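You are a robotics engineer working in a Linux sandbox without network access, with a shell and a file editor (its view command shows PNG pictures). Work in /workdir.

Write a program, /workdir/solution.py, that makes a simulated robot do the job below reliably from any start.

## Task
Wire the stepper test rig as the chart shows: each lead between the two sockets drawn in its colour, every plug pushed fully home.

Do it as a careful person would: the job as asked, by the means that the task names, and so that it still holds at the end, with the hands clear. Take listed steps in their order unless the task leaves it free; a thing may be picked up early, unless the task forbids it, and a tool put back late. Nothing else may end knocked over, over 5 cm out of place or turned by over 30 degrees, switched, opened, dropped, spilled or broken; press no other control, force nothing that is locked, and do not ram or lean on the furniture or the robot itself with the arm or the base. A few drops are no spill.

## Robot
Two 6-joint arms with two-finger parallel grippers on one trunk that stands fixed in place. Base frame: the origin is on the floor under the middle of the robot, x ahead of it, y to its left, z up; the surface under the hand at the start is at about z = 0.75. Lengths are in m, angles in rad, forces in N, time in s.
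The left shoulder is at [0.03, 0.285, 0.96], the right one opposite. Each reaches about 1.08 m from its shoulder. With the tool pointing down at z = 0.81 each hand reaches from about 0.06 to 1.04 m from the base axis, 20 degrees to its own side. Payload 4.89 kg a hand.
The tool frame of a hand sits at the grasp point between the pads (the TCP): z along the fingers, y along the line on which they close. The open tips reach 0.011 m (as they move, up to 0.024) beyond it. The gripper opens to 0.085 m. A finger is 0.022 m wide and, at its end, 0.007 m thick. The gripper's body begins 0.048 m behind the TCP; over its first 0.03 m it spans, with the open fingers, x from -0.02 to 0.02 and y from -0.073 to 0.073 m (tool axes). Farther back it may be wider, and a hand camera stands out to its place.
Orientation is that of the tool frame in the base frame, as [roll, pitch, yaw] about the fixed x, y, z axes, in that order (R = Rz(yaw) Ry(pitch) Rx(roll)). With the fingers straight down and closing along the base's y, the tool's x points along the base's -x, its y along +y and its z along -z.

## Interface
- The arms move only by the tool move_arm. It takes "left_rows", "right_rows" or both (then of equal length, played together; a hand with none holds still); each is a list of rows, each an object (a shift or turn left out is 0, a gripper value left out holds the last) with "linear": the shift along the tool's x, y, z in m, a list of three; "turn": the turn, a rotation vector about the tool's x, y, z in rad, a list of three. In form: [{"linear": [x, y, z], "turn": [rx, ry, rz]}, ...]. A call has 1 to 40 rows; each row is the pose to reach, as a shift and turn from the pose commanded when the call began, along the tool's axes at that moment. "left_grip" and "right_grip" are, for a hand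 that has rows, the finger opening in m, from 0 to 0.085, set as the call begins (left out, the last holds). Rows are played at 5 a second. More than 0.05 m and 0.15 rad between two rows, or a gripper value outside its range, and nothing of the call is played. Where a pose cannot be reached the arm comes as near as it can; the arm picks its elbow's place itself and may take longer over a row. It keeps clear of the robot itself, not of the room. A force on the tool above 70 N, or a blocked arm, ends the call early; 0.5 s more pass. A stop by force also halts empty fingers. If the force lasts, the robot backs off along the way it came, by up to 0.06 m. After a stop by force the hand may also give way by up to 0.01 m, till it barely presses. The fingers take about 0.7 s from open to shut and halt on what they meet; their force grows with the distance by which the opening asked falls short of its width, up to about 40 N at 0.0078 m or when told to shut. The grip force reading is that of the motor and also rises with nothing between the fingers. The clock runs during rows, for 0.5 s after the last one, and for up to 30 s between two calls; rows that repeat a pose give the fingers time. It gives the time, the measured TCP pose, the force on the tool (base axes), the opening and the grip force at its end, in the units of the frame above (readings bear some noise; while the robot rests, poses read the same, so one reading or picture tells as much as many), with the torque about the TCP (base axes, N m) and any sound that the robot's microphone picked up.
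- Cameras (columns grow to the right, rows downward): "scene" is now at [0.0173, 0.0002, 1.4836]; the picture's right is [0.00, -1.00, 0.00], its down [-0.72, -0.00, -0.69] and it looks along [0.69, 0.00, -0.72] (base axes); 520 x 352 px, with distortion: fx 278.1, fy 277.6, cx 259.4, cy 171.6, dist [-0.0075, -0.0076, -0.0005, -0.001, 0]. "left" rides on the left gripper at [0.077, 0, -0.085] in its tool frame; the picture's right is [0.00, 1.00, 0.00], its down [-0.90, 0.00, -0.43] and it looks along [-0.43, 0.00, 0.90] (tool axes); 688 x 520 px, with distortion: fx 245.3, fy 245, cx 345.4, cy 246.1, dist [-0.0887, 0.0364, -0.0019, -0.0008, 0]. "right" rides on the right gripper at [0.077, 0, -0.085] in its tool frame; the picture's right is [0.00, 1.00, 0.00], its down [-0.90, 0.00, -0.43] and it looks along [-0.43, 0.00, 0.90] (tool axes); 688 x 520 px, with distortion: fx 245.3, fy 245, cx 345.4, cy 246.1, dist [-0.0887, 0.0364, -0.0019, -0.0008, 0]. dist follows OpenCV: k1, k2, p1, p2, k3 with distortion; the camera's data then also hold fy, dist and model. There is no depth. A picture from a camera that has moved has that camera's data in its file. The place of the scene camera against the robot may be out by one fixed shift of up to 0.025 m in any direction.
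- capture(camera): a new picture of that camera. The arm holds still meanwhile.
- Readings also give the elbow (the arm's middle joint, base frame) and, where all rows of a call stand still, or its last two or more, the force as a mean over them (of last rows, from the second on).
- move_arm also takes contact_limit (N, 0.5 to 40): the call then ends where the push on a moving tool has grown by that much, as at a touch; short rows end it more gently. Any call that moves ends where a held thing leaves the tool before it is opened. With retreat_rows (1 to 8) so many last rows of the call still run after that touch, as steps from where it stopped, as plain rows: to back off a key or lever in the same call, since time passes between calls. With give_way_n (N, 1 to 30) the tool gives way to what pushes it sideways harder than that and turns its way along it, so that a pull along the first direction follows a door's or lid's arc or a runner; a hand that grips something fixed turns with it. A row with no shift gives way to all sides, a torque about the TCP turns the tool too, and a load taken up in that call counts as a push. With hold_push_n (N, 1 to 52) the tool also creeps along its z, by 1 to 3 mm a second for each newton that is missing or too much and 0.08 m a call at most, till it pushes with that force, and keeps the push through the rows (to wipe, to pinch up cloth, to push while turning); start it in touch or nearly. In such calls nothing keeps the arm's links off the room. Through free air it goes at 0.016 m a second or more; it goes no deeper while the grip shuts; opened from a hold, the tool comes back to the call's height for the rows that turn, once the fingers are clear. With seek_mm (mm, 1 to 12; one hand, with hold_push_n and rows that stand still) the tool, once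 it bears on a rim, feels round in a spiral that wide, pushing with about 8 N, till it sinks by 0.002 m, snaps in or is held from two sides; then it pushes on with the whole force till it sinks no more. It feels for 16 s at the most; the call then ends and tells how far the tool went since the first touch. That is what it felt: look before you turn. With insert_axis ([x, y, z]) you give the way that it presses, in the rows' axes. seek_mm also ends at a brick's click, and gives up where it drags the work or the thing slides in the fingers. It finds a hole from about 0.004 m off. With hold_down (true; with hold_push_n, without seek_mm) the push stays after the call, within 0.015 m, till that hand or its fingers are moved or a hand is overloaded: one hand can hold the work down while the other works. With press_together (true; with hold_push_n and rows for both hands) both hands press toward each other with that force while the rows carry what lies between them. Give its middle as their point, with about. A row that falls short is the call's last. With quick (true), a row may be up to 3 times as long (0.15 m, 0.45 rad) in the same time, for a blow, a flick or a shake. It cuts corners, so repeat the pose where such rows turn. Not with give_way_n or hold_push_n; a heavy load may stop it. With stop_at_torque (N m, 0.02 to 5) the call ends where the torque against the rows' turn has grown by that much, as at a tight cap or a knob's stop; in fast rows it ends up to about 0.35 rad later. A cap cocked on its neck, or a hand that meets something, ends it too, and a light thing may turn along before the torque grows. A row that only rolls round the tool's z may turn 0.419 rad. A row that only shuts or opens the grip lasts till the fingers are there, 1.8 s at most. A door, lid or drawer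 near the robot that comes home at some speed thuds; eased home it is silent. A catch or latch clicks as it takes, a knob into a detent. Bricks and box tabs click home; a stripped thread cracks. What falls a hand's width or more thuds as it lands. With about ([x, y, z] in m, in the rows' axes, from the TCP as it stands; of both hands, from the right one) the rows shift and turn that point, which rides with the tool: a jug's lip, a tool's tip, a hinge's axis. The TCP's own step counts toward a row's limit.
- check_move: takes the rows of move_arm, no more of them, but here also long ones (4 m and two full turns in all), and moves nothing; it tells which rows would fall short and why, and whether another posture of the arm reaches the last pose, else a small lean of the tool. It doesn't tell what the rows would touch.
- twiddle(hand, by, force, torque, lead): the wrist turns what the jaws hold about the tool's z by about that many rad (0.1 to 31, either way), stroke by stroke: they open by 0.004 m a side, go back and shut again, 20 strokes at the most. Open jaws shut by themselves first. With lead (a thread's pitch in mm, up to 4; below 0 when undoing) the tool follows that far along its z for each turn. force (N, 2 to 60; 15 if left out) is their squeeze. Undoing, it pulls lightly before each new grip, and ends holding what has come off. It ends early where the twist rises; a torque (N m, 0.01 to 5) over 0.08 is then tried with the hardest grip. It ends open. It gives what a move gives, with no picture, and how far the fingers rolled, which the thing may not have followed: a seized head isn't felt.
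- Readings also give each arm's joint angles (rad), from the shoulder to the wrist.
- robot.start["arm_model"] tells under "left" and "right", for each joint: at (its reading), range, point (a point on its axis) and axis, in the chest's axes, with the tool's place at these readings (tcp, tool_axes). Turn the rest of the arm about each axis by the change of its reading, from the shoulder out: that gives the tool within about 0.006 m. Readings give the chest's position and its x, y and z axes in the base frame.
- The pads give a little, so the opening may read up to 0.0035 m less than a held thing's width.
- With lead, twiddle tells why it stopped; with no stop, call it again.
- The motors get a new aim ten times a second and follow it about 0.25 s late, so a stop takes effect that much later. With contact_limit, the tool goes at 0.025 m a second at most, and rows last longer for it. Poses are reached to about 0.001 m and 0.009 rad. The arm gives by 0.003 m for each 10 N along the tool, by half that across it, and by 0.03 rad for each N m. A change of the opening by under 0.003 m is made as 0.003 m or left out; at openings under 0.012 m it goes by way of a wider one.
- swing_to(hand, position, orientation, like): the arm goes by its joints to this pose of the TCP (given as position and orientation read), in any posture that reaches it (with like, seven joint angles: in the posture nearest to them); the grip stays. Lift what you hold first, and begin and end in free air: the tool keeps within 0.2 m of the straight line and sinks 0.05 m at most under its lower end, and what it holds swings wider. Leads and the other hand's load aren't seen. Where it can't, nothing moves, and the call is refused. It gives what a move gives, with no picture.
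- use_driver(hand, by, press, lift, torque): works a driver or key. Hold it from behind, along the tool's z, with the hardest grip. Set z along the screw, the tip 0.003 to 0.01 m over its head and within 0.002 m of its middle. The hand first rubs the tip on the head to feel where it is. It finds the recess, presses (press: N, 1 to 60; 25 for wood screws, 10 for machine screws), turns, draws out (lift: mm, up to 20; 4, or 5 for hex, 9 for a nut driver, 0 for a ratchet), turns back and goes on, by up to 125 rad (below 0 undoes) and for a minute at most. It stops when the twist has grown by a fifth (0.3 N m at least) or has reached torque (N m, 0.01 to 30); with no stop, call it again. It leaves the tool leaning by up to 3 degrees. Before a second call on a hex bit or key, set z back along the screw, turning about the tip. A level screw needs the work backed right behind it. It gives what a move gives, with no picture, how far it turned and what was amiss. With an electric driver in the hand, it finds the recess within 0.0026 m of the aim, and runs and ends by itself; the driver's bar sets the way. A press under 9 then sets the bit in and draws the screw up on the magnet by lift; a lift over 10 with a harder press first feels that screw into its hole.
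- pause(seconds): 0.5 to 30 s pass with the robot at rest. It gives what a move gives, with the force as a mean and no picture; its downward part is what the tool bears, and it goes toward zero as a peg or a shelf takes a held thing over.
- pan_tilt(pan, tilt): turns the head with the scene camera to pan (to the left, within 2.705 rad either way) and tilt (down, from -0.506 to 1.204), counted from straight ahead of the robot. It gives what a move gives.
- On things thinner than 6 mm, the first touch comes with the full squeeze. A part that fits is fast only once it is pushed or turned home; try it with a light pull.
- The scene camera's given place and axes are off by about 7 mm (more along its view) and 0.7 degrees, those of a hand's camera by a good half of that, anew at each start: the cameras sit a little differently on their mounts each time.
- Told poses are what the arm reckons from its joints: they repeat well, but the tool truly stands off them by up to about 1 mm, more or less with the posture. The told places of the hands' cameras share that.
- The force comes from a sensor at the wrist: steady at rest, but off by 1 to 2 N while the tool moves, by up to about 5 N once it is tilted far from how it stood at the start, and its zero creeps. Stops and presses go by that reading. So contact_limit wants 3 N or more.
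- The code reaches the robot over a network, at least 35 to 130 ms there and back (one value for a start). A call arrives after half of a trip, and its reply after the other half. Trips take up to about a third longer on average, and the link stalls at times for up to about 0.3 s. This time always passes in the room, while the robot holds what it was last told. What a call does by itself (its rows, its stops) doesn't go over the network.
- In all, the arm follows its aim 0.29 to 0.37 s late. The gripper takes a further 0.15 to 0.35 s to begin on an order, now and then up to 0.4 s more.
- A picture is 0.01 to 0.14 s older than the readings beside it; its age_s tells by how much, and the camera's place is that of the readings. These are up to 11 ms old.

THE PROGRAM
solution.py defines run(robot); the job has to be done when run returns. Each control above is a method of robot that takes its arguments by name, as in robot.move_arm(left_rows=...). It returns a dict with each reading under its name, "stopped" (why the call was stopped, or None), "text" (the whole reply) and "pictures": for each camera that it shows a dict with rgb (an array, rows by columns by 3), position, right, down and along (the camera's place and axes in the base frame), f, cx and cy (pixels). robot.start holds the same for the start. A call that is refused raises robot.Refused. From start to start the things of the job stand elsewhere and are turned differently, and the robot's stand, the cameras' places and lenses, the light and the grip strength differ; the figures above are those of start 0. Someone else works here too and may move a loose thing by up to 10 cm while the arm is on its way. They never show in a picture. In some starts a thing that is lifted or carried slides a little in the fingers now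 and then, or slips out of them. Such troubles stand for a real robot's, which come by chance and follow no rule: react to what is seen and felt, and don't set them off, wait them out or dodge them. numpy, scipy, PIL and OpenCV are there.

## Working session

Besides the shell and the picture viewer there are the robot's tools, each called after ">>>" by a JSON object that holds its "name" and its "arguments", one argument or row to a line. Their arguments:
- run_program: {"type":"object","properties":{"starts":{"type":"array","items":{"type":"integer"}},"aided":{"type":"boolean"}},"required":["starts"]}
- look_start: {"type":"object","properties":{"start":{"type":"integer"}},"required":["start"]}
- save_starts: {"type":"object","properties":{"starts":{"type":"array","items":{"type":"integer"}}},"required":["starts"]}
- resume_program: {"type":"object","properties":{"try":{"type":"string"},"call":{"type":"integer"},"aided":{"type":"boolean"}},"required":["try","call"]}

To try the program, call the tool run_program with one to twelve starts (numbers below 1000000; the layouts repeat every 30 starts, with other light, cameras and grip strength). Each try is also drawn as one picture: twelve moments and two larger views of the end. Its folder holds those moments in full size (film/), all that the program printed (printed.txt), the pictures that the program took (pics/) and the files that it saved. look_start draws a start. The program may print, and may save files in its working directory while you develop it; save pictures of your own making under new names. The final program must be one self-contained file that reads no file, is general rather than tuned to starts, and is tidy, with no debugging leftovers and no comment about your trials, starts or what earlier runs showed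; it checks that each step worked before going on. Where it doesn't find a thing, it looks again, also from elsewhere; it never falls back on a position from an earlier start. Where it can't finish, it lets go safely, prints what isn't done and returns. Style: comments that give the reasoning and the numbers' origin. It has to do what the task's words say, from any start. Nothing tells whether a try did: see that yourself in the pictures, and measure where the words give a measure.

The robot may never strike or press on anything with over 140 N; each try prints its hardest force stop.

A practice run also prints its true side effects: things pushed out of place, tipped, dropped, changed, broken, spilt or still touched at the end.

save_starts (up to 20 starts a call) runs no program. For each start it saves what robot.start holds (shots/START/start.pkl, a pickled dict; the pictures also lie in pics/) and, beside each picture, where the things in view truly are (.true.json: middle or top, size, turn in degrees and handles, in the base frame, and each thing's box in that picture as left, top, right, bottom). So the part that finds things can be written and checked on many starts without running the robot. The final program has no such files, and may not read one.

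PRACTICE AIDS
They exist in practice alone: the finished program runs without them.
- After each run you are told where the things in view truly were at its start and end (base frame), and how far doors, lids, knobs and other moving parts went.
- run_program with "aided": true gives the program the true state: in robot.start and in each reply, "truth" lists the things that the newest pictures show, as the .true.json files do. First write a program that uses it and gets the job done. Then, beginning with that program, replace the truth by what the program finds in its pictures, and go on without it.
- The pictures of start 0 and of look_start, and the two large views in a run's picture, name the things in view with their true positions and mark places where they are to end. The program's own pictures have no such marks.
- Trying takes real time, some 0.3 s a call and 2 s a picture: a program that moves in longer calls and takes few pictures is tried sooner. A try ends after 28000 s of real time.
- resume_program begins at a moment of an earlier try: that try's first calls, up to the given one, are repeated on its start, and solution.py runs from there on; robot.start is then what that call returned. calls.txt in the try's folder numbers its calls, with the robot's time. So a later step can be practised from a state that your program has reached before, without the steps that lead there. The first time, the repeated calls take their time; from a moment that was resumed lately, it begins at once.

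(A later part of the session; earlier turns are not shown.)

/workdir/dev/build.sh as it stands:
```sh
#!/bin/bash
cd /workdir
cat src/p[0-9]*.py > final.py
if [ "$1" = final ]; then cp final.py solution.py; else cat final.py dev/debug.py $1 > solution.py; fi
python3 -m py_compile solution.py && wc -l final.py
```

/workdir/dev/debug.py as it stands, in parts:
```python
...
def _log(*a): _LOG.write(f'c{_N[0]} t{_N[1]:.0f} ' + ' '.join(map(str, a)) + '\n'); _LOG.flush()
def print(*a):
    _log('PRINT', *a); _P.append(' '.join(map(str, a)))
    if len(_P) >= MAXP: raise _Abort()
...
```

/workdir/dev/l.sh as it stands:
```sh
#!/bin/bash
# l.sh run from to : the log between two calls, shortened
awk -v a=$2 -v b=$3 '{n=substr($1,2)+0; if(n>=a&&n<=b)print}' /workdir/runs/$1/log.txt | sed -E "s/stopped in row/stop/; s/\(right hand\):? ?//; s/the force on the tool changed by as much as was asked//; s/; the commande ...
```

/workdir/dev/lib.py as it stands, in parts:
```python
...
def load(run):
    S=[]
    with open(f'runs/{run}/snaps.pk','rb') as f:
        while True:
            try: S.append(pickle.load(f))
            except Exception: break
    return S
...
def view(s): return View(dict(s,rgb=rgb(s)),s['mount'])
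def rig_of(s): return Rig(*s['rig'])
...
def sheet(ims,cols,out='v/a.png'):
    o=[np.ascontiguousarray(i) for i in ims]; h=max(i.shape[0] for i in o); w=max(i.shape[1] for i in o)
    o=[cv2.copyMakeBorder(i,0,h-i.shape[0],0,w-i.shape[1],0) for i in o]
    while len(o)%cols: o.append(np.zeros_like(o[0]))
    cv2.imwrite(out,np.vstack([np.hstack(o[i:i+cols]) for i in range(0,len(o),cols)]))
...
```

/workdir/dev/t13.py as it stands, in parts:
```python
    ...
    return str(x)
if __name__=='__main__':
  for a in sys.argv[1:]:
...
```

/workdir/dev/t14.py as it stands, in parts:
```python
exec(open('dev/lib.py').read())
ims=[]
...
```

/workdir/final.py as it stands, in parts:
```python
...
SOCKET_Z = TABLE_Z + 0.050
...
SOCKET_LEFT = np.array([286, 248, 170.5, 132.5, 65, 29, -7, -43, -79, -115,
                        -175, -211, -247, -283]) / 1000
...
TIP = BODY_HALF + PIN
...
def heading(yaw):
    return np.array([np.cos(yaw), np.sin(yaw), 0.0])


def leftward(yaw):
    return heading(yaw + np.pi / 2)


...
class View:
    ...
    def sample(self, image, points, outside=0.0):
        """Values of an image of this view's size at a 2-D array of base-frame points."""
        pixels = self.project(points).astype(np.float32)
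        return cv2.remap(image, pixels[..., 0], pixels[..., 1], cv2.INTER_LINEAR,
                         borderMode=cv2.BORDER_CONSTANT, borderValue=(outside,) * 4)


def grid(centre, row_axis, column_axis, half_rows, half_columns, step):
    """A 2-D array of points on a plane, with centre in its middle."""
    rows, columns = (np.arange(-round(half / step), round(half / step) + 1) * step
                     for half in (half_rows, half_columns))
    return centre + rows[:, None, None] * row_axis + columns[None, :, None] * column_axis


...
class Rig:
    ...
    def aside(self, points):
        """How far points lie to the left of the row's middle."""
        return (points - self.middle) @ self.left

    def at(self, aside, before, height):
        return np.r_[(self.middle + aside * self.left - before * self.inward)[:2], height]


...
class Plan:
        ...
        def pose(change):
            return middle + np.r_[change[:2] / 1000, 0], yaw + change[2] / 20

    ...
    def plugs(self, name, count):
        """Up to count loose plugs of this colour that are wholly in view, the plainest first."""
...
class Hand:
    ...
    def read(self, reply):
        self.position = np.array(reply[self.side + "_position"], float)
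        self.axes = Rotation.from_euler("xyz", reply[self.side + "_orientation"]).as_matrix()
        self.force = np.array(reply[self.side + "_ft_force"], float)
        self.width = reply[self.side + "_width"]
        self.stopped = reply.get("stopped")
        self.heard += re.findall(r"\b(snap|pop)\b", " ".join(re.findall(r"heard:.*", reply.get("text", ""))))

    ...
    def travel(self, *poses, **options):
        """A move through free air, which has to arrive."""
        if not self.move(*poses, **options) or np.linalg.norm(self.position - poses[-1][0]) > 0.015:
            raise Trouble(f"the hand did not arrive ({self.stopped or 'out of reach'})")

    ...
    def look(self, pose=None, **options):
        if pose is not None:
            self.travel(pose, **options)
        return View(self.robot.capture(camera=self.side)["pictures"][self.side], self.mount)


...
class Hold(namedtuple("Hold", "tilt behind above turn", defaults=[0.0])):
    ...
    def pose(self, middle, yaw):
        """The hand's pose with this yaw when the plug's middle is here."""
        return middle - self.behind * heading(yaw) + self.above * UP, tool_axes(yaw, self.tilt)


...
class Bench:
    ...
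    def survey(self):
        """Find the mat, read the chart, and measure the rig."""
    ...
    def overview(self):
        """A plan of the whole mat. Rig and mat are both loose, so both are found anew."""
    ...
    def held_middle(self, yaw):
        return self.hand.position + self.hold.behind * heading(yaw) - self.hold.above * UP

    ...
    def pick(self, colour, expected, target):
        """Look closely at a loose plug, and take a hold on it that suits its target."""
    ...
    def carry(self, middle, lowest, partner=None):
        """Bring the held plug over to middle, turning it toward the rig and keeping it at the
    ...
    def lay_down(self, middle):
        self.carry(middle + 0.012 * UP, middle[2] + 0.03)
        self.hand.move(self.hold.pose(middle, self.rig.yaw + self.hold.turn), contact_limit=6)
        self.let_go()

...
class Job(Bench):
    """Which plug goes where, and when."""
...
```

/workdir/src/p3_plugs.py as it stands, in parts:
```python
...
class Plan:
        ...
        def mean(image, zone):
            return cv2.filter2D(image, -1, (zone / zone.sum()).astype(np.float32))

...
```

>>> {"name": "resume_program", "arguments": {
  "try": "013_start70",
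  "call": 339,
  "aided": true
}}

```text
start 70: the program ran to its end; ended at 578 s after 4 calls; force stops 0; side effects: rig lead orange a is still touched; picture: runs/014_start70/film.png
truly, at the start (base frame, m): test lead middle [0.522, -0.098, 0.759]; banana plug middle [0.645, -0.08, 0.762], turned -91.0 degrees; banana plug middle [0.644, -0.122, 0.762], turned -91.0 degrees; test lead middle [0.519, -0.266, 0.759]; banana plug middle [0.641, -0.248, 0.762], turned -91.0 degrees; banana plug middle [0.64, -0.29, 0.762], turned -91.0 degrees; test lead middle [0.515, -0.434, 0.759]; banana plug middle [0.638, -0.416, 0.762], turned -91.0 degrees; banana plug middle [0.637, -0.458, 0.762], turned -91.0 degrees; test lead middle [0.513, -0.518, 0.759]; banana plug middle [0.636, -0.499, 0.762], turned -91.0 degrees; banana plug middle [0.635, -0.542, 0.762], turned -91.0 degrees; test lead middle [0.524, -0.014, 0.759]; banana plug middle [0.646, 0.004, 0.762], turned -91.0 degrees; banana plug middle [0.646, -0.038, 0.762], turned -91.0 degrees; test lead middle [0.52, -0.182, 0.759]
truly, at the end (base frame, m): test lead middle [0.641, -0.107, 0.784]; banana plug middle [0.747, 0.015, 0.8], turned -93.0 degrees; banana plug middle [0.731, -0.241, 0.8], turned -94.0 degrees; test lead middle [0.623, -0.056, 0.778]; banana plug middle [0.744, -0.023, 0.8], turned -93.0 degrees; banana plug middle [0.74, -0.1, 0.8], turned -94.0 degrees; test lead middle [0.548, -0.144, 0.765]; banana plug middle [0.717, -0.136, 0.799], turned -92.0 degrees; banana plug middle [0.495, -0.296, 0.762], turned -173.0 degrees; test lead middle [0.358, -0.515, 0.735]; banana plug middle [0.476, -0.489, 0.762], turned -84.0 degrees; banana plug middle [0.472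, -0.532, 0.762], turned -92.0 degrees; test lead middle [0.391, -0.001, 0.749]; banana plug middle [0.515, -0.004, 0.762], turned -102.0 degrees; banana plug middle [0.505, -0.031, 0.762], turned -93.0 degrees; test lead middle [0.605, -0.405, 0.779]
[[345.88168    190.98858227]
 [373.11855805 195.40297966]] None
```

>>> {"name": "resume_program", "arguments": {
  "try": "013_start69",
  "call": 394,
  "aided": true
}}

```text
start 69: the program ran to its end; ended at 664 s after 4 calls; force stops 0; side effects: rig lead blue b is still touched; picture: runs/015_start69/film.png
truly, at the start (base frame, m): test lead middle [0.427, -0.052, 0.759]; banana plug middle [0.55, -0.031, 0.762], turned -90.0 degrees; banana plug middle [0.55, -0.073, 0.762], turned -90.0 degrees; test lead middle [0.428, -0.22, 0.759]; banana plug middle [0.55, -0.199, 0.762], turned -90.0 degrees; banana plug middle [0.55, -0.241, 0.762], turned -90.0 degrees; test lead middle [0.428, -0.388, 0.759]; banana plug middle [0.55, -0.367, 0.762], turned -90.0 degrees; banana plug middle [0.55, -0.409, 0.762], turned -90.0 degrees; test lead middle [0.427, -0.472, 0.759]; banana plug middle [0.55, -0.451, 0.762], turned -90.0 degrees; banana plug middle [0.55, -0.493, 0.762], turned -90.0 degrees; test lead middle [0.427, 0.032, 0.759]; banana plug middle [0.549, 0.053, 0.762], turned -90.0 degrees; banana plug middle [0.549, 0.011, 0.762], turned -90.0 degrees; test lead middle [0.428, -0.136, 0.759]
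truly, at the end (base frame, m): test lead middle [0.512, -0.079, 0.784]; banana plug middle [0.612, -0.207, 0.8], turned -89.0 degrees; test lead middle [0.491, -0.031, 0.778]; test lead middle [0.492, -0.133, 0.78]; banana plug middle [0.611, -0.104, 0.8], turned -89.0 degrees; banana plug middle [0.612, -0.171, 0.8], turned -89.0 degrees; test lead middle [0.434, -0.447, 0.767]; banana plug middle [0.375, -0.325, 0.762], turned -12.0 degrees; banana plug middle [0.595, -0.411, 0.801], turned -89.0 degrees; test lead middle [0.266, 0.041, 0.741]; banana plug middle [0.391, 0.045, 0.762], turned -100.0 degrees; banana plug middle [0.377, 0.008, 0.762], turned -90.0 degrees; test lead middle [0.499, -0.378, 0.777]; banana plug middle [0.614, -0.315, 0.8], turned -89.0 degrees; banana plug middle [0.615, -0.447, 0.8], turned -89.0 degrees; test lead middle [0.503, -0.437, 0.778]
[[346.47646371 190.93958919]
 [373.65076934 195.18946541]] None
```

```bash
cd /workdir; python3 -c "
import cv2,numpy as np
cv2.imwrite('v/a.png',np.vstack([cv2.imread(f'runs/{r}/side.png') for r in ('014_start70','015_start69')]))"
```

```text
(no output)
```

View /workdir/v/a.png

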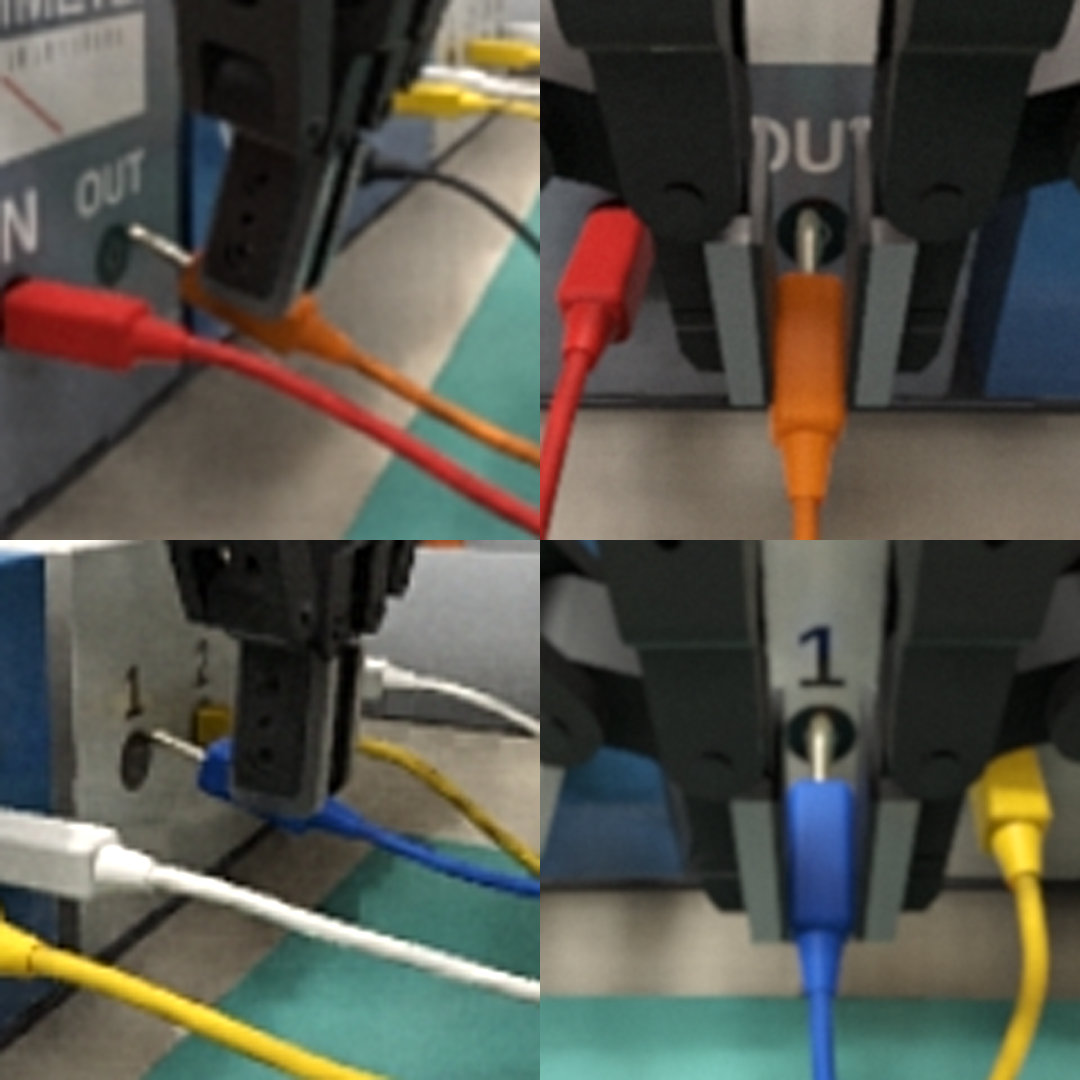

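```bash
cd /workdir; dev/l.sh 013_start70 367 480 130 | grep -v "g: 0.026}\| 3  u\|loose_plugs" | sed 's/it sank and bears again, or is held from two sides/SANK/' | cut -c1-110 | head -100
```

```text
c370   pic 60
c370 next_move (orange) -> (orange,([u-33 d239],-107deg,0.85),4,[u134 d176])
c371 5  u-32.5 d209.5 z856.2 F [ 0.  -0.1  0.2] w25.9 g0 
c372   pic 61
c374 1 {cl: 6} u-26.1 d236.8 z783.3 F [-0.5  0.   1.1] w25.9 g0 
c375 1 {g: 0.0} u-26.1 d236.8 z783.1 F [-0.2  0.2  0.7] w12.1 g33 
c375 pick tilt 15 [ 7.  21.3  0. ]
c375 PLUG_IN (4,[u134 d176])
c376 33  u63.0 d52.3 z822.7 F [ 0.5 -0.4  0. ] w12.1 g33 
c377 1  u63.6 d47.2 z821.5 F [-0.6  0.1  0. ] w12.1 g33 
c378 1  u63.1 d43.7 z821.7 F [-0.6  0.1 -0.1] w12.1 g33 
c379 4 {cl: 9} u63.6 d29.2 z821.2 F [-2.9 -0.9 -1.5] w12.1 g33 
c380 4 {cl: 19} u63.6 d21.0 z821.4 F [-2.5 -0.3 -1.7] w12.1 g34 stop 4  heard: snap
c384   pic 62
c384 next_move (orange) -> (orange,([u115 d163],-133deg,0.64),[u135 d195],[u65 d15 z799])
c385 5  u115.9 d134.0 z856.5 F [-0.2 -0.1  0.3] w25.9 g0 
c386   pic 63
c387 7 {g: 0.020999999999999998} u108.3 d167.8 z802.7 F [-0.5  0.4 -0.2] w20.9 g0 
c388 1 {cl: 6} u108.0 d168.1 z783.2 F [-0.4  0.5 -0.2] w20.9 g0 
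c389 1 {g: 0.0} u108.2 d168.4 z783.2 F [-0.6  0.5 -0.3] w16.4 g33 
c389 PRINT orange lead: the plug is not in the fingers
c393   pic 64
c393 next_move (orange) -> (orange,([u115 d164],-132deg,0.61),[u135 d185],[u65 d15 z799])
c394 5  u115.5 d135.1 z856.6 F [-0.7 -0.3  0. ] w25.9 g0 
c395   pic 65
c396 8 {g: 0.020999999999999998} u108.7 d169.2 z802.6 F [ 0.3  0.4 -0.7] w21.2 g0 
c397 1 {cl: 6} u108.9 d168.1 z782.9 F [-0.9 -0.1  0. ] w21.2 g0 
c398 1 {g: 0.0} u108.9 d168.2 z782.9 F [-0.8  0.2  0.3] w16.4 g33 
c398 PRINT orange lead: the plug is not in the fingers
c402   pic 66
c402 next_move (orange) -> (orange,([u116 d163],-129deg,0.62),[u136 d185],[u65 d15 z799])
c402 TUG (orange,[u116 d163],[u143 d145],[u126 d195])
c403 6  u153.7 d103.1 z856.2 F [-0.4 -0.1  0.1] w25.9 g0 
c404   pic 67
c405 4 {g: 0.019} u147.7 d121.3 z794.7 F [ 0.2  0.4 -0.1] w18.7 g0 
c406 1 {cl: 6} u146.8 d121.5 z779.9 F [0.4 0.1 1.2] w18.7 g0 stop 1 
c407 1  u146.7 d121.8 z780.9 F [-0.1  0.2  0.4] w18.7 g0 
c408 1 {g: 0.0} u146.7 d121.7 z780.9 F [-0.2  0.1  0.4] w1.6 g33 
c409 40 {cl: 5} u79.2 d212.3 z794.3 F [-0.1  0.6  0.4] w1.6 g33 
c410 1 {cl: 5} u77.5 d212.6 z790.9 F [-0.4  0.2  0.1] w1.6 g33 
c414   pic 68
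c414 next_move (orange) -> (orange,([u108 d193],-169deg,0.69),[u128 d185],[u65 d15 z799])
c415 5  u108.1 d164.5 z857.1 F [ 0.4 -0.4  0.5] w25.6 g0 
c416   pic 69
c417 2 {g: 0.016} u105.2 d197.8 z802.2 F [ 0.2 -0.3  0.3] w15.7 g0 
c418 1 {cl: 6} u105.2 d197.9 z783.9 F [-0.1  0.2  0.8] w15.7 g0 
c419 1 {g: 0.0} u105.2 d199.1 z783.9 F [0.1 0.2 0. ] w12.1 g33 
c419 pick tilt 15 [   6.6   21.9 1919.9]
c419 LAY_DOWN ([u128 d185])
c420 28 {cl: 6} u121.4 d182.2 z795.5 F [ 0.1  1.1 -0.1] w12.1 g32 
c421 1 {cl: 6} u121.5 d183.0 z784.3 F [ 0.   1.  -0.2] w12.1 g33 
c425   pic 70
c425 next_move (orange) -> (orange,([u131 d186],-84deg,0.72),3,[u65 d15 z799])
c426 5  u131.2 d157.7 z855.9 F [-0.8 -0.1 -0.1] w25.6 g0 
c427   pic 71
c428 12 {g: 0.020999999999999998} u136.6 d184.2 z803.8 F [-0.2 -0.3  1. ] w20.9 g0 
c429 1 {cl: 6} u135.9 d184.3 z785.0 F [ 0.  -1.1  5.4] w20.9 g0 
c430 1 {g: 0.0} u135.7 d186.0 z784.9 F [-3.9 -0.7  6.3] w16.7 g33 
c430 PRINT orange lead: the plug is not in the fingers
c434   pic 72
c434 next_move (orange) -> (orange,([u131 d186],-85deg,0.70),3,[u65 d15 z799])
c435 5  u130.9 d156.0 z856.2 F [ 0.1 -0.4 -0.2] w26.5 g0 
c436   pic 73
c437 13 {g: 0.020999999999999998} u136.3 d184.8 z802.8 F [-0.3  0.2  0.5] w20.3 g0 
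c438 1 {cl: 6} u136.2 d183.9 z785.1 F [-0.5 -0.9  5.4] w20.9 g0 
c439 1 {g: 0.0} u136.5 d185.2 z785.1 F [-5.7 -0.9  6.8] w16.7 g33 
c439 PRINT orange lead: the plug is not in the fingers
c443   pic 74
c443 next_move (orange) -> (orange,([u131 d185],-85deg,0.70),3,[u65 d15 z799])
c443 TUG (orange,[u131 d185],[u163 d189],[u141 d195])
c444 6  u163.8 d162.0 z856.2 F [ 0.3 -0.7  0.2] w25.6 g0 
c445   pic 75
c446 15 {g: 0.019} u118.8 d208.6 z795.0 F [-0.4  0.5  0.1] w18.4 g0 
c447 1 {cl: 6} u119.1 d207.9 z788.2 F [-0.1  0.2  0. ] w18.4 g0 stop 1 
c448 1  u118.9 d208.0 z790.5 F [-0.4  0.7  0.3] w18.4 g0 
c449 1 {g: 0.0} u118.9 d208.0 z790.4 F [-0.4  0.6  0.3] w0.0 g26 
c449 PRINT orange lead: the orange cord is not in the fingers
c453   pic 76
c453 next_move (orange) -> (orange,([u131 d183],-84deg,0.69),3,[u65 d15 z799])
c453 TUG (orange,[u131 d183],[u164 d189],[u141 d195])
c454 6  u200.6 d135.3 z856.7 F [ 0.  -0.2  0.4] w25.9 g0 
c455   pic 77
c456 4 {g: 0.019} u178.5 d138.9 z794.8 F [-0.3  0.5  0.5] w18.7 g0 
c457 1 {cl: 6} u179.0 d138.6 z784.3 F [-0.1  0.4  3.1] w18.7 g0 stop 1 
c458 1  u179.2 d139.7 z785.4 F [1.  0.9 1.6] w18.7 g0 
c459 1 {g: 0.0} u178.1 d139.1 z785.7 F [-0.5 -1.2  4. ] w2.9 g24 
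c460 40 {cl: 5} u198.7 d215.9 z796.2 F [-0.3  0.1  0.5] w2.9 g23 
c461 2 {cl: 5} u201.7 d216.6 z791.4 F [-0.3  0.   0.5] w2.9 g22 
c465   pic 78
c465 next_move (orange) -> (orange,([u129 d224],-113deg,0.82),3,[u65 d15 z799])
c466 5  u127.9 d195.1 z855.9 F [-0.6  0.1  0.3] w25.6 g0 
c467   pic 79
c468 16 {g: 0.020999999999999998} u135.6 d223.4 z802.9 F [-0.1  0.   0.7] w20.9 g0 
c469 1 {cl: 6} u134.5 d224.1 z783.4 F [0.7 0.4 1.2] w20.9 g0 
c470 1 {g: 0.0} u134.5 d224.1 z783.2 F [0.5 0.3 1.3] w12.1 g33 
c470 pick tilt 15 [ 6.5 21.4  0. ]
c470 PLUG_IN (3,None)
c471 30 {cl: 6} u131.0 d50.1 z821.4 F [-0.2 -0.3  0.3] w12.1 g34 
c472 1  u130.3 d47.2 z822.2 F [-0.6 -0.3  0.2] w12.1 g33 
c473 1  u131.6 d42.9 z822.0 F [-0.4 -0.3 -0.1] w12.1 g33 
```

```bash
cd /workdir; cat > dev/z.py <<'E'
exec(open('dev/lib.py').read())
# z.py cols run:idx:u:d[:half] ... : rectified crops round a place (rig at top)
ims=[]
for a in sys.argv[2:]:
    r,i,u,d,*h=a.split(':'); s=load(r)[int(i)]; rig=rig_of(s); v=view(s); h=float(h[0])/1000 if h else 0.1
    im=v.sample(v.rgb,grid(rig.at(float(u)/1000,float(d)/1000,0.762),-rig.inward,-rig.left,h,h,h/200))[:,:,::-1]
    im=np.clip(im*min(2.2,215/np.percentile(im,99)),0,255).astype(np.uint8).copy(); cv2.putText(im,r[9:]+'#'+i,(4,394),0,0.55,(0,255,255),2); ims.append(im)
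sheet(ims,int(sys.argv[1]))
E
python3 dev/z.py 4 $(for i in 60 62 63 68 70 71 75 78; do echo 013_start70:$i:120:160:120; done)
```

```text
(no output)
```

View /workdir/v/a.png

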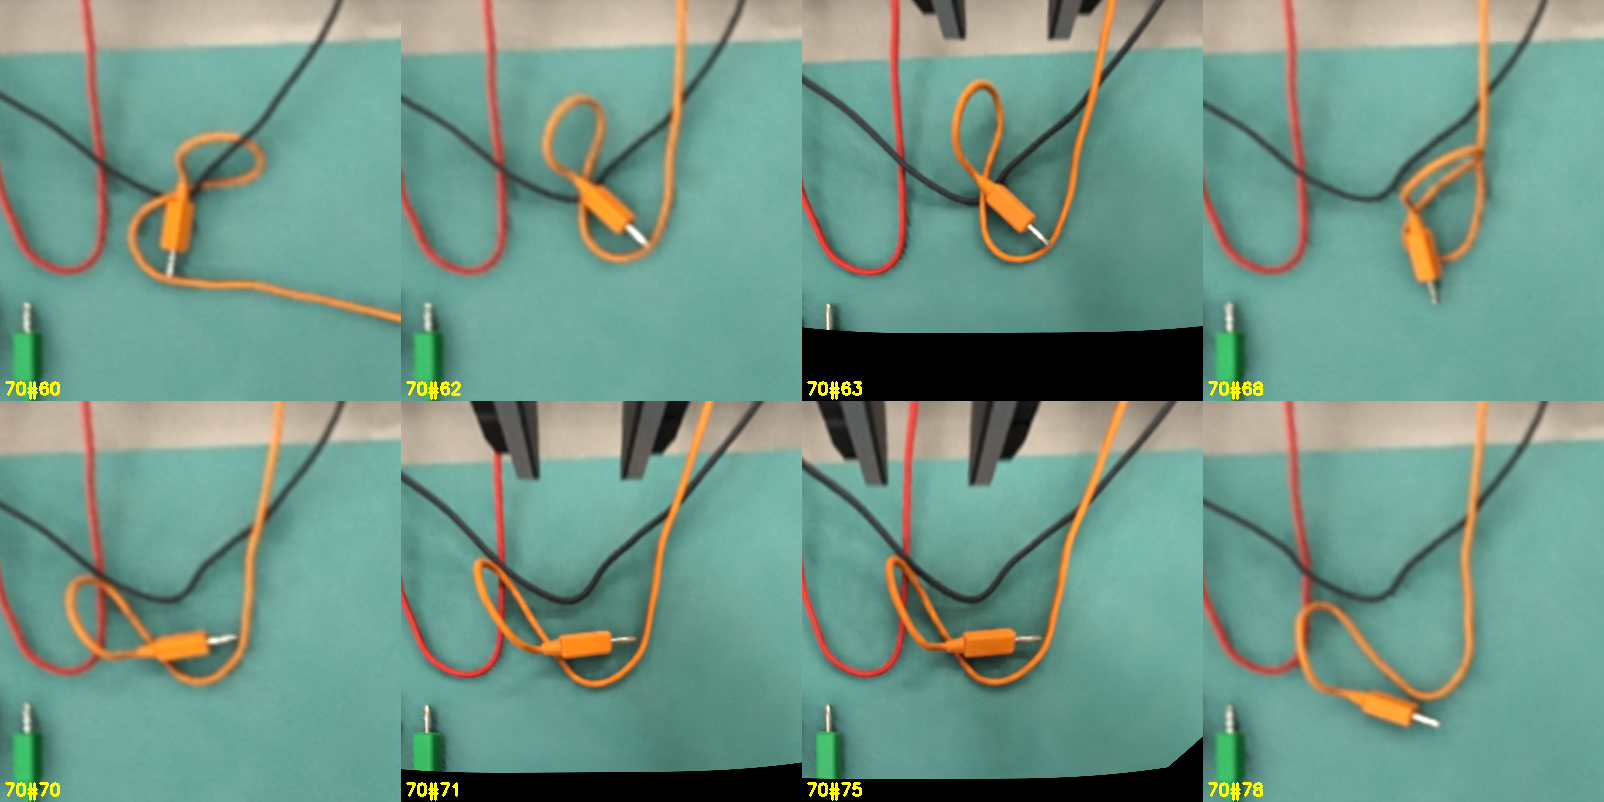

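```bash
cd /workdir; cat > dev/x_pin.py <<'E'

def _work(self):
    self.survey(); plan = self.overview(); rig, hand = self.rig, self.hand
    for colour in ('red', 'white', 'yellow', 'black', 'orange', 'blue', 'green'):
        plug = plan.plugs(colour, 2)[0]
        self.pick(colour, plug, plug.middle); hold = self.hold
        # the socket nearest to the plug, and its neighbours on other panels within the cord's reach
        near = np.argsort(abs(SOCKET_LEFT - rig.aside(plug.middle)))
        for n, socket in enumerate((near[0], near[4])):
            other = np.argsort(abs(SOCKET_LEFT - SOCKET_LEFT[socket]))[1]
            spot = rig.at((SOCKET_LEFT[socket] + SOCKET_LEFT[other]) / 2, TIP + 0.035, SOCKET_Z + 0.035)
            for dt in ((0, 8) if n == 0 else (0, -8)):
                self.hold = hold._replace(tilt=hold.tilt + np.radians(dt))
                if dt == 0: self.carry(spot, spot[2])
                else: hand.travel(self.hold.pose(spot, rig.yaw))
                hand.look(); _log('PIN', _N[2] - 1, colour, socket, dt, *self.held_middle(rig.yaw))
        self.hold = hold
        self.lay_down(plug.middle)
Job.work = _work
E
dev/build.sh dev/x_pin.py
```

```text
1289 final.py
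```

>>> {"name": "run_program", "arguments": {
  "starts": [41,33,52,47],
  "aided": true
}}

```text
start 41: the program ran to its end; ended at 180 s after 142 calls; force stops 0; side effects: none; picture: runs/016_start41/film.png
truly, at the start (base frame, m): test lead middle [0.527, 0.048, 0.759]; banana plug middle [0.649, 0.069, 0.762], turned -90.0 degrees; banana plug middle [0.649, 0.027, 0.762], turned -90.0 degrees; test lead middle [0.527, -0.12, 0.759]; banana plug middle [0.65, -0.099, 0.762], turned -90.0 degrees; banana plug middle [0.65, -0.141, 0.762], turned -90.0 degrees; test lead middle [0.527, -0.288, 0.759]; banana plug middle [0.65, -0.267, 0.762], turned -90.0 degrees; banana plug middle [0.65, -0.309, 0.762], turned -90.0 degrees; test lead middle [0.527, -0.372, 0.759]; banana plug middle [0.649, -0.351, 0.762], turned -90.0 degrees; banana plug middle [0.65, -0.393, 0.762], turned -90.0 degrees; test lead middle [0.527, 0.132, 0.759]; banana plug middle [0.649, 0.153, 0.762], turned -90.0 degrees; banana plug middle [0.649, 0.111, 0.762], turned -90.0 degrees; test lead middle [0.527, -0.036, 0.759]
truly, at the end (base frame, m): test lead middle [0.534, 0.016, 0.761]; banana plug middle [0.651, 0.067, 0.762], turned -66.0 degrees; banana plug middle [0.653, 0.027, 0.762], turned -82.0 degrees; test lead middle [0.533, -0.094, 0.759]; banana plug middle [0.651, -0.101, 0.762], turned -122.0 degrees; banana plug middle [0.65, -0.142, 0.762], turned -92.0 degrees; test lead middle [0.539, -0.25, 0.759]; banana plug middle [0.653, -0.268, 0.762], turned -127.0 degrees; banana plug middle [0.651, -0.312, 0.762], turned -98.0 degrees; test lead middle [0.544, -0.325, 0.759]; banana plug middle [0.658, -0.358, 0.762], turned -106.0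 degrees; banana plug middle [0.651, -0.397, 0.762], turned -119.0 degrees; test lead middle [0.54, 0.086, 0.759]; banana plug middle [0.65, 0.152, 0.762], turned -61.0 degrees; banana plug middle [0.653, 0.113, 0.762], turned -79.0 degrees; test lead middle [0.537, -0.003, 0.759]
home 0 prints 1 Not done: no plug is home in SUPPLY -, SUPPLY +, AMMETER IN, AMMETER OUT, DRIVER V+, DRIVE

start 33: the program ran to its end; ended at 177 s after 142 calls; force stops 0; side effects: none; picture: runs/016_start33/film.png
truly, at the start (base frame, m): test lead middle [0.527, -0.052, 0.759]; banana plug middle [0.65, -0.031, 0.762], turned -90.0 degrees; banana plug middle [0.65, -0.073, 0.762], turned -90.0 degrees; test lead middle [0.528, -0.22, 0.759]; banana plug middle [0.65, -0.199, 0.762], turned -90.0 degrees; banana plug middle [0.65, -0.241, 0.762], turned -90.0 degrees; test lead middle [0.528, -0.388, 0.759]; banana plug middle [0.65, -0.367, 0.762], turned -90.0 degrees; banana plug middle [0.65, -0.409, 0.762], turned -90.0 degrees; test lead middle [0.527, -0.472, 0.759]; banana plug middle [0.65, -0.451, 0.762], turned -90.0 degrees; banana plug middle [0.65, -0.493, 0.762], turned -90.0 degrees; test lead middle [0.527, 0.032, 0.759]; banana plug middle [0.649, 0.053, 0.762], turned -90.0 degrees; banana plug middle [0.649, 0.011, 0.762], turned -90.0 degrees; test lead middle [0.528, -0.136, 0.759]
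truly, at the end (base frame, m): test lead middle [0.539, -0.093, 0.759]; banana plug middle [0.651, -0.03, 0.762], turned -63.0 degrees; banana plug middle [0.653, -0.069, 0.762], turned -79.0 degrees; test lead middle [0.531, -0.243, 0.759]; banana plug middle [0.65, -0.197, 0.762], turned -87.0 degrees; banana plug middle [0.65, -0.241, 0.762], turned -67.0 degrees; test lead middle [0.534, -0.417, 0.759]; banana plug middle [0.651, -0.366, 0.762], turned -65.0 degrees; banana plug middle [0.652, -0.405, 0.762], turned -75.0 degrees; test lead middle [0.532, -0.444, 0.76]; banana plug middle [0.65, -0.448, 0.762], turned -94.0 degrees; banana plug middle [0.651, -0.493, 0.762], turned -112.0 degrees; test lead middle [0.539, -0.011, 0.759]; banana plug middle [0.65, 0.055, 0.762], turned -61.0 degrees; banana plug middle [0.653, 0.016, 0.762], turned -76.0 degrees; test lead middle [0.536, -0.172, 0.759]
home 0 prints 1 Not done: no plug is home in SUPPLY -, SUPPLY +, AMMETER IN, AMMETER OUT, DRIVER V+, DRIVE

start 52: the program ran to its end; ended at 177 s after 142 calls; force stops 0; side effects: none; picture: runs/016_start52/film.png
truly, at the start (base frame, m): test lead middle [0.377, -0.102, 0.759]; banana plug middle [0.5, -0.081, 0.762], turned -90.0 degrees; banana plug middle [0.5, -0.123, 0.762], turned -90.0 degrees; test lead middle [0.378, -0.27, 0.759]; banana plug middle [0.5, -0.249, 0.762], turned -90.0 degrees; banana plug middle [0.5, -0.291, 0.762], turned -90.0 degrees; test lead middle [0.378, -0.438, 0.759]; banana plug middle [0.5, -0.417, 0.762], turned -90.0 degrees; banana plug middle [0.5, -0.459, 0.762], turned -90.0 degrees; test lead middle [0.377, -0.522, 0.759]; banana plug middle [0.5, -0.501, 0.762], turned -90.0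 degrees; banana plug middle [0.5, -0.543, 0.762], turned -90.0 degrees; test lead middle [0.377, -0.018, 0.759]; banana plug middle [0.499, 0.003, 0.762], turned -90.0 degrees; banana plug middle [0.5, -0.039, 0.762], turned -90.0 degrees; test lead middle [0.378, -0.186, 0.759]
truly, at the end (base frame, m): test lead middle [0.384, -0.128, 0.761]; banana plug middle [0.501, -0.078, 0.762], turned -81.0 degrees; banana plug middle [0.501, -0.115, 0.762], turned -59.0 degrees; test lead middle [0.389, -0.301, 0.759]; banana plug middle [0.499, -0.248, 0.762], turned -87.0 degrees; banana plug middle [0.51, -0.282, 0.762], turned -59.0 degrees; test lead middle [0.387, -0.469, 0.759]; banana plug middle [0.503, -0.415, 0.762], turned -61.0 degrees; banana plug middle [0.504, -0.457, 0.762], turned -73.0 degrees; test lead middle [0.383, -0.494, 0.76]; banana plug middle [0.502, -0.5, 0.762], turned -97.0 degrees; banana plug middle [0.502, -0.543, 0.762], turned -113.0 degrees; test lead middle [0.39, -0.063, 0.759]; banana plug middle [0.501, 0.003, 0.762], turned -61.0 degrees; banana plug middle [0.504, -0.035, 0.762], turned -76.0 degrees; test lead middle [0.388, -0.149, 0.759]
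home 0 prints 1 Not done: no plug is home in SUPPLY -, SUPPLY +, AMMETER IN, AMMETER OUT, DRIVER V+, DRIVE

start 47: the program ran to its end; ended at 180 s after 142 calls; force stops 0; side effects: none; picture: runs/016_start47/film.png
truly, at the start (base frame, m): test lead middle [0.414, 0.099, 0.759]; banana plug middle [0.536, 0.123, 0.762], turned -89.0 degrees; banana plug middle [0.537, 0.081, 0.762], turned -89.0 degrees; test lead middle [0.419, -0.069, 0.759]; banana plug middle [0.54, -0.045, 0.762], turned -89.0 degrees; banana plug middle [0.541, -0.087, 0.762], turned -89.0 degrees; test lead middle [0.423, -0.237, 0.759]; banana plug middle [0.545, -0.213, 0.762], turned -89.0 degrees; banana plug middle [0.546, -0.255, 0.762], turned -88.0 degrees; test lead middle [0.425, -0.32, 0.759]; banana plug middle [0.547, -0.296, 0.762], turned -89.0 degrees; banana plug middle [0.548, -0.338, 0.762], turned -89.0 degrees; test lead middle [0.412, 0.183, 0.759]; banana plug middle [0.534, 0.207, 0.762], turned -89.0 degrees; banana plug middle [0.535, 0.165, 0.762], turned -89.0 degrees; test lead middle [0.417, 0.015, 0.759]
truly, at the end (base frame, m): test lead middle [0.435, 0.059, 0.759]; banana plug middle [0.547, 0.132, 0.762], turned -59.0 degrees; banana plug middle [0.545, 0.084, 0.762], turned -69.0 degrees; test lead middle [0.43, -0.098, 0.759]; banana plug middle [0.541, -0.046, 0.762], turned -86.0 degrees; banana plug middle [0.546, -0.074, 0.762], turned -55.0 degrees; test lead middle [0.439, -0.188, 0.761]; banana plug middle [0.55, -0.21, 0.762], turned -136.0 degrees; banana plug middle [0.546, -0.258, 0.762], turned -103.0 degrees; test lead middle [0.44, -0.274, 0.759]; banana plug middle [0.552, -0.304, 0.762], turned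 -105.0 degrees; banana plug middle [0.551, -0.342, 0.762], turned -120.0 degrees; test lead middle [0.434, 0.13, 0.759]; banana plug middle [0.535, 0.21, 0.762], turned -53.0 degrees; banana plug middle [0.544, 0.172, 0.762], turned -67.0 degrees; test lead middle [0.43, -0.021, 0.759]
home 0 prints 1 Not done: no plug is home in SUPPLY -, SUPPLY +, AMMETER IN, AMMETER OUT, DRIVER V+, DRIVE
```

```bash
cd /workdir; cat > dev/t16.py <<'E'
exec(open('dev/lib.py').read())
def samples(r):
    S=load(r)
    for l in open(f'runs/{r}/log.txt'):
        w=l.split()
        if w[2]=='PIN': yield S[int(w[3])],w[4],int(w[5]),int(w[6]),np.array(w[7:10],float)
if __name__=='__main__':
    ims=[]
    for r in sys.argv[1:]:
        for s,c,k,dt,m in samples(r):
            rig=rig_of(s); v=view(s)
            t=np.arange(60,5,-0.5)/1000; y=np.arange(8,-8.1,-0.25)/1000
            im=v.sample(v.rgb,m+t[:,None,None]*rig.inward+y[None,:,None]*rig.left)[:,:,::-1]
            im=cv2.resize(np.clip(im*1.3,0,255).astype(np.uint8),None,fx=1.85,fy=1.85); im[int(50*1.85),:12]=(0,0,255)
            cv2.putText(im,f'{k} {dt}',(2,14),0,0.5,(0,255,255),1); ims.append(im)
    sheet(ims,14)
E
python3 dev/t16.py 016_start41 016_start33 016_start52
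```

```text
(no output)
```

View /workdir/v/a.png

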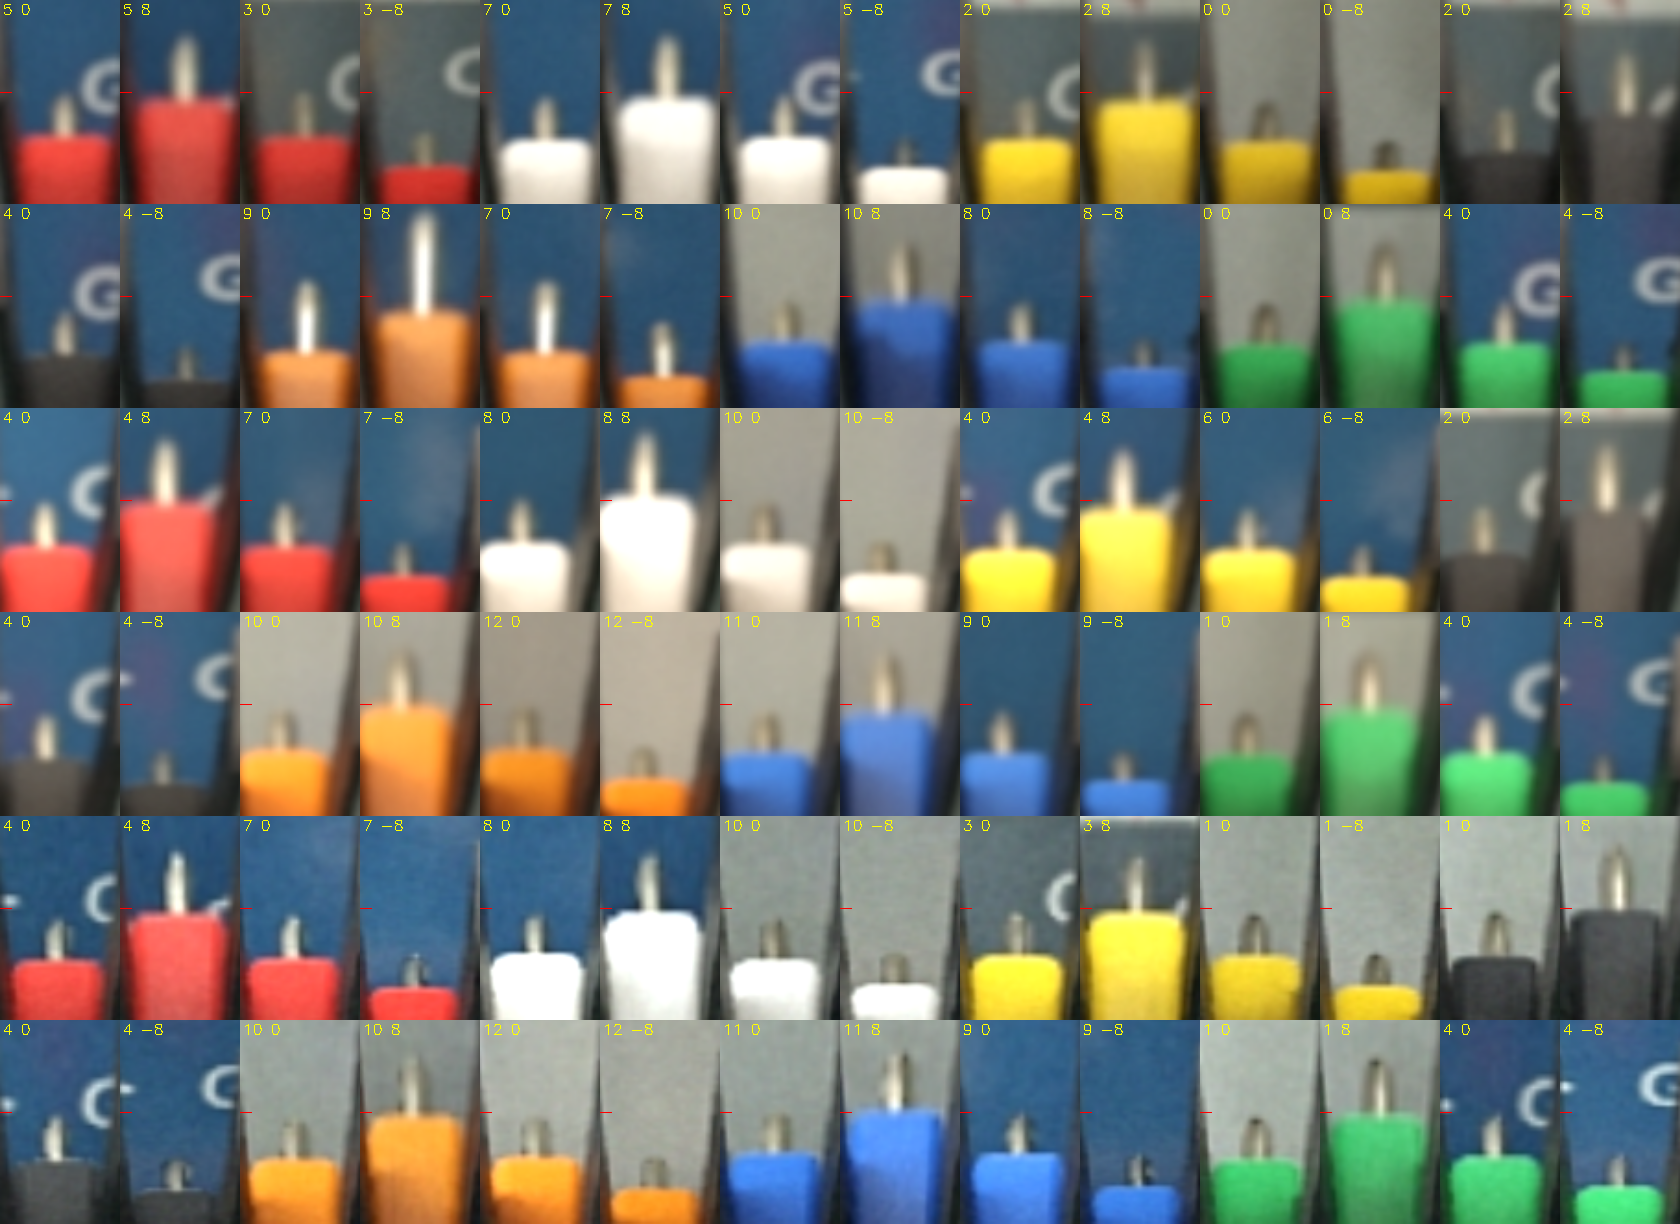

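```bash
cd /workdir; cat >> src/p3_plugs.py <<'E'
def measure_pin(view, middle, yaw):
    """Where the pin of a held plug shows against a blank ground: its root and its tip ahead of
    the plug's supposed middle, and how far it is to the left."""
    step = 0.00025
    points = grid(middle + 0.028 * heading(yaw), heading(yaw), leftward(yaw), 0.024, 0.0075, step)
    patch = np.log(view.sample(cv2.GaussianBlur(view.rgb, (0, 0), 0.6), points) + 15)

    def sides(column):
        """The colours 3.2 to 4.2 mm to the right and the left: on the body, but beside the pin."""
        return [patch[:, column + side * np.arange(13, 18)].mean(1) for side in (-1, 1)]

    def contrast(column):
        """Row by row, how much the pin's width differs from both sides; a label spoils only one."""
        pin = patch[:, column - 6:column + 7]
        return np.minimum(*(np.sqrt(np.mean((pin - side[:, None]) ** 2, (1, 2))) for side in sides(column)))

    column = max(range(17, patch.shape[1] - 17), key=lambda column: contrast(column).sum())
    root = np.minimum(*(np.linalg.norm(side[8:] - side[:-8], axis=1) for side in sides(column)))[:-40].argmax() + 4
    pin = contrast(column)[root:]
    tip = root + np.cumsum(pin - 0.35 * pin[:60].max()).argmax()
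    return [(points[root, column] - middle) @ heading(yaw), (points[tip, column] - middle) @ heading(yaw),
            (points[tip, column] - middle) @ leftward(yaw)]


E
cat > dev/t17.py <<'E'
__name__='x'; exec(open('dev/t16.py').read())
for r in sys.argv[1:]:
    o={0:[],8:[],-8:[]}
    for s,c,k,dt,m in samples(r): o[dt].append(np.array(measure_pin(view(s),m,rig_of(s).yaw))*1000)
    print(r)
    for dt,a in o.items():
        a=np.array(a); print(' ',dt,'tip',a[:,1].round().astype(int),'len',(a[:,1]-a[:,0]).round(1)); 
    print('  y',np.array(o[0])[:,2])
    L=open(f'runs/012{r[3:]}/log.txt').read().split('\n'); f=[]
    for i,l in enumerate(L):
        if 'PLUG_IN' in l: k=int(re.search(r'\((\d+)',l).group(1))
        if 'snap' in l and 'PRINT' not in l: f.append(float(re.search(r' u(-?[\d.]+)',l).group(1))-SOCKET_LEFT[k]*1000)
    print('  felt',np.array(f).round(1))
E
python3 dev/t17.py 016_start41 016_start33 016_start52 016_start47
```

```text
016_start41
  0 tip [36 35 34 29 34 33 43 51 39 39 33 33 33 36] len [ 2.5  1.8 11.2  6.   1.3  1.8 11.7 19.  18.  18.   7.5 12.5  1.8  5.2]
  8 tip [50 50 44 45 52 45 51] len [14.8 16.  13.5 13.  20.5 14.5 19.2]
  -8 tip [25 52 22 52 28 52 45] len [ 1.2 38.  17.  40.  14.  27.  30.2]
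  y [ 3.25  3.25 -1.   -0.5   3.25  3.25  3.25  3.25 -1.   -0.75  3.25  3.25  3.25  3.25]
  felt [-0.1  0.4  1.3  0.8  0.9  1.2  0.   1. ]
016_start33
  0 tip [44 33 34 42 44 31 42 44 33 34 33 32 32 46] len [19.5  8.5  9.7  7.  13.2 16.5 19.  13.2  8.7  9.5  8.   7.5 11.7 22.2]
  8 tip [52 52 49 50 49 48 43] len [15.3 12.5 20.5 17.  12.7 11.7  9.8]
  -8 tip [24 28 51 48 23 23 48] len [ 7.  12.  34.  25.2  7.   6.2 32.5]
  y [-3.25 -2.5  -3.25 -3.25 -3.25 -3.25 -3.25 -2.75 -3.25 -3.25 -3.25 -3.25 -3.25 -3.25]
  felt [-2.8 -2.2 -2.4 -2.2 -2.4 -2.  -2.7 -1.8 -2.1 -1.7 -1.9 -1.7 -2.2 -2. ]
016_start52
  0 tip [43 33 33 32 43 34 35 44 32 34 31 34 34 44] len [11.8 11.2 10.   1.   8.7 29.   4.2  9.5 11.3 12.5 24.   9.8 13.7  9.8]
  8 tip [50 50 48 46 45 47 50] len [14.8 15.  13.8 12.5  9.5  9.3 18.7]
  -8 tip [23 52 24 48 23 23 48] len [ 2.5 28.2  0.5 26.8  7.2 16.7 25.7]
  y [-3.25  0.75  0.5  -3.25 -3.25 -3.25 -3.25 -3.25  3.25  3.25 -3.25 -0.25 -3.25 -3.25]
  felt [-1.  -0.9  0.4 -0.3  0.1 -0.1 -1.1 -0.3 -0.6 -0.5 -0.5 -0.1 -0.4 -0.5]
016_start47
  0 tip [36 34 35 35 33 34 36 36 35 35 35 34 35 34] len [11.5 11.3 20.5 12.  11.3  4.5 13.  14.  10.2 12.8 10.2  4.3 15.  11. ]
  8 tip [52 49 52 52 52 50 51] len [14.  25.2 21.  14.8 18.3 14.5 13.7]
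  -8 tip [38 25 22 23 24 24 50] len [14.8 18.   9.7  7.   6.5  2.3 36. ]
  y [3.25 3.25 3.25 3.25 3.25 3.25 2.5  3.25 3.25 3.25 3.25 3.25 3.25 3.25]
  felt [1.  1.2 1.8 1.6 2.  1.9 2.  0.4 1.9 1.4 2.2 2.1 1.9 1.7]
```

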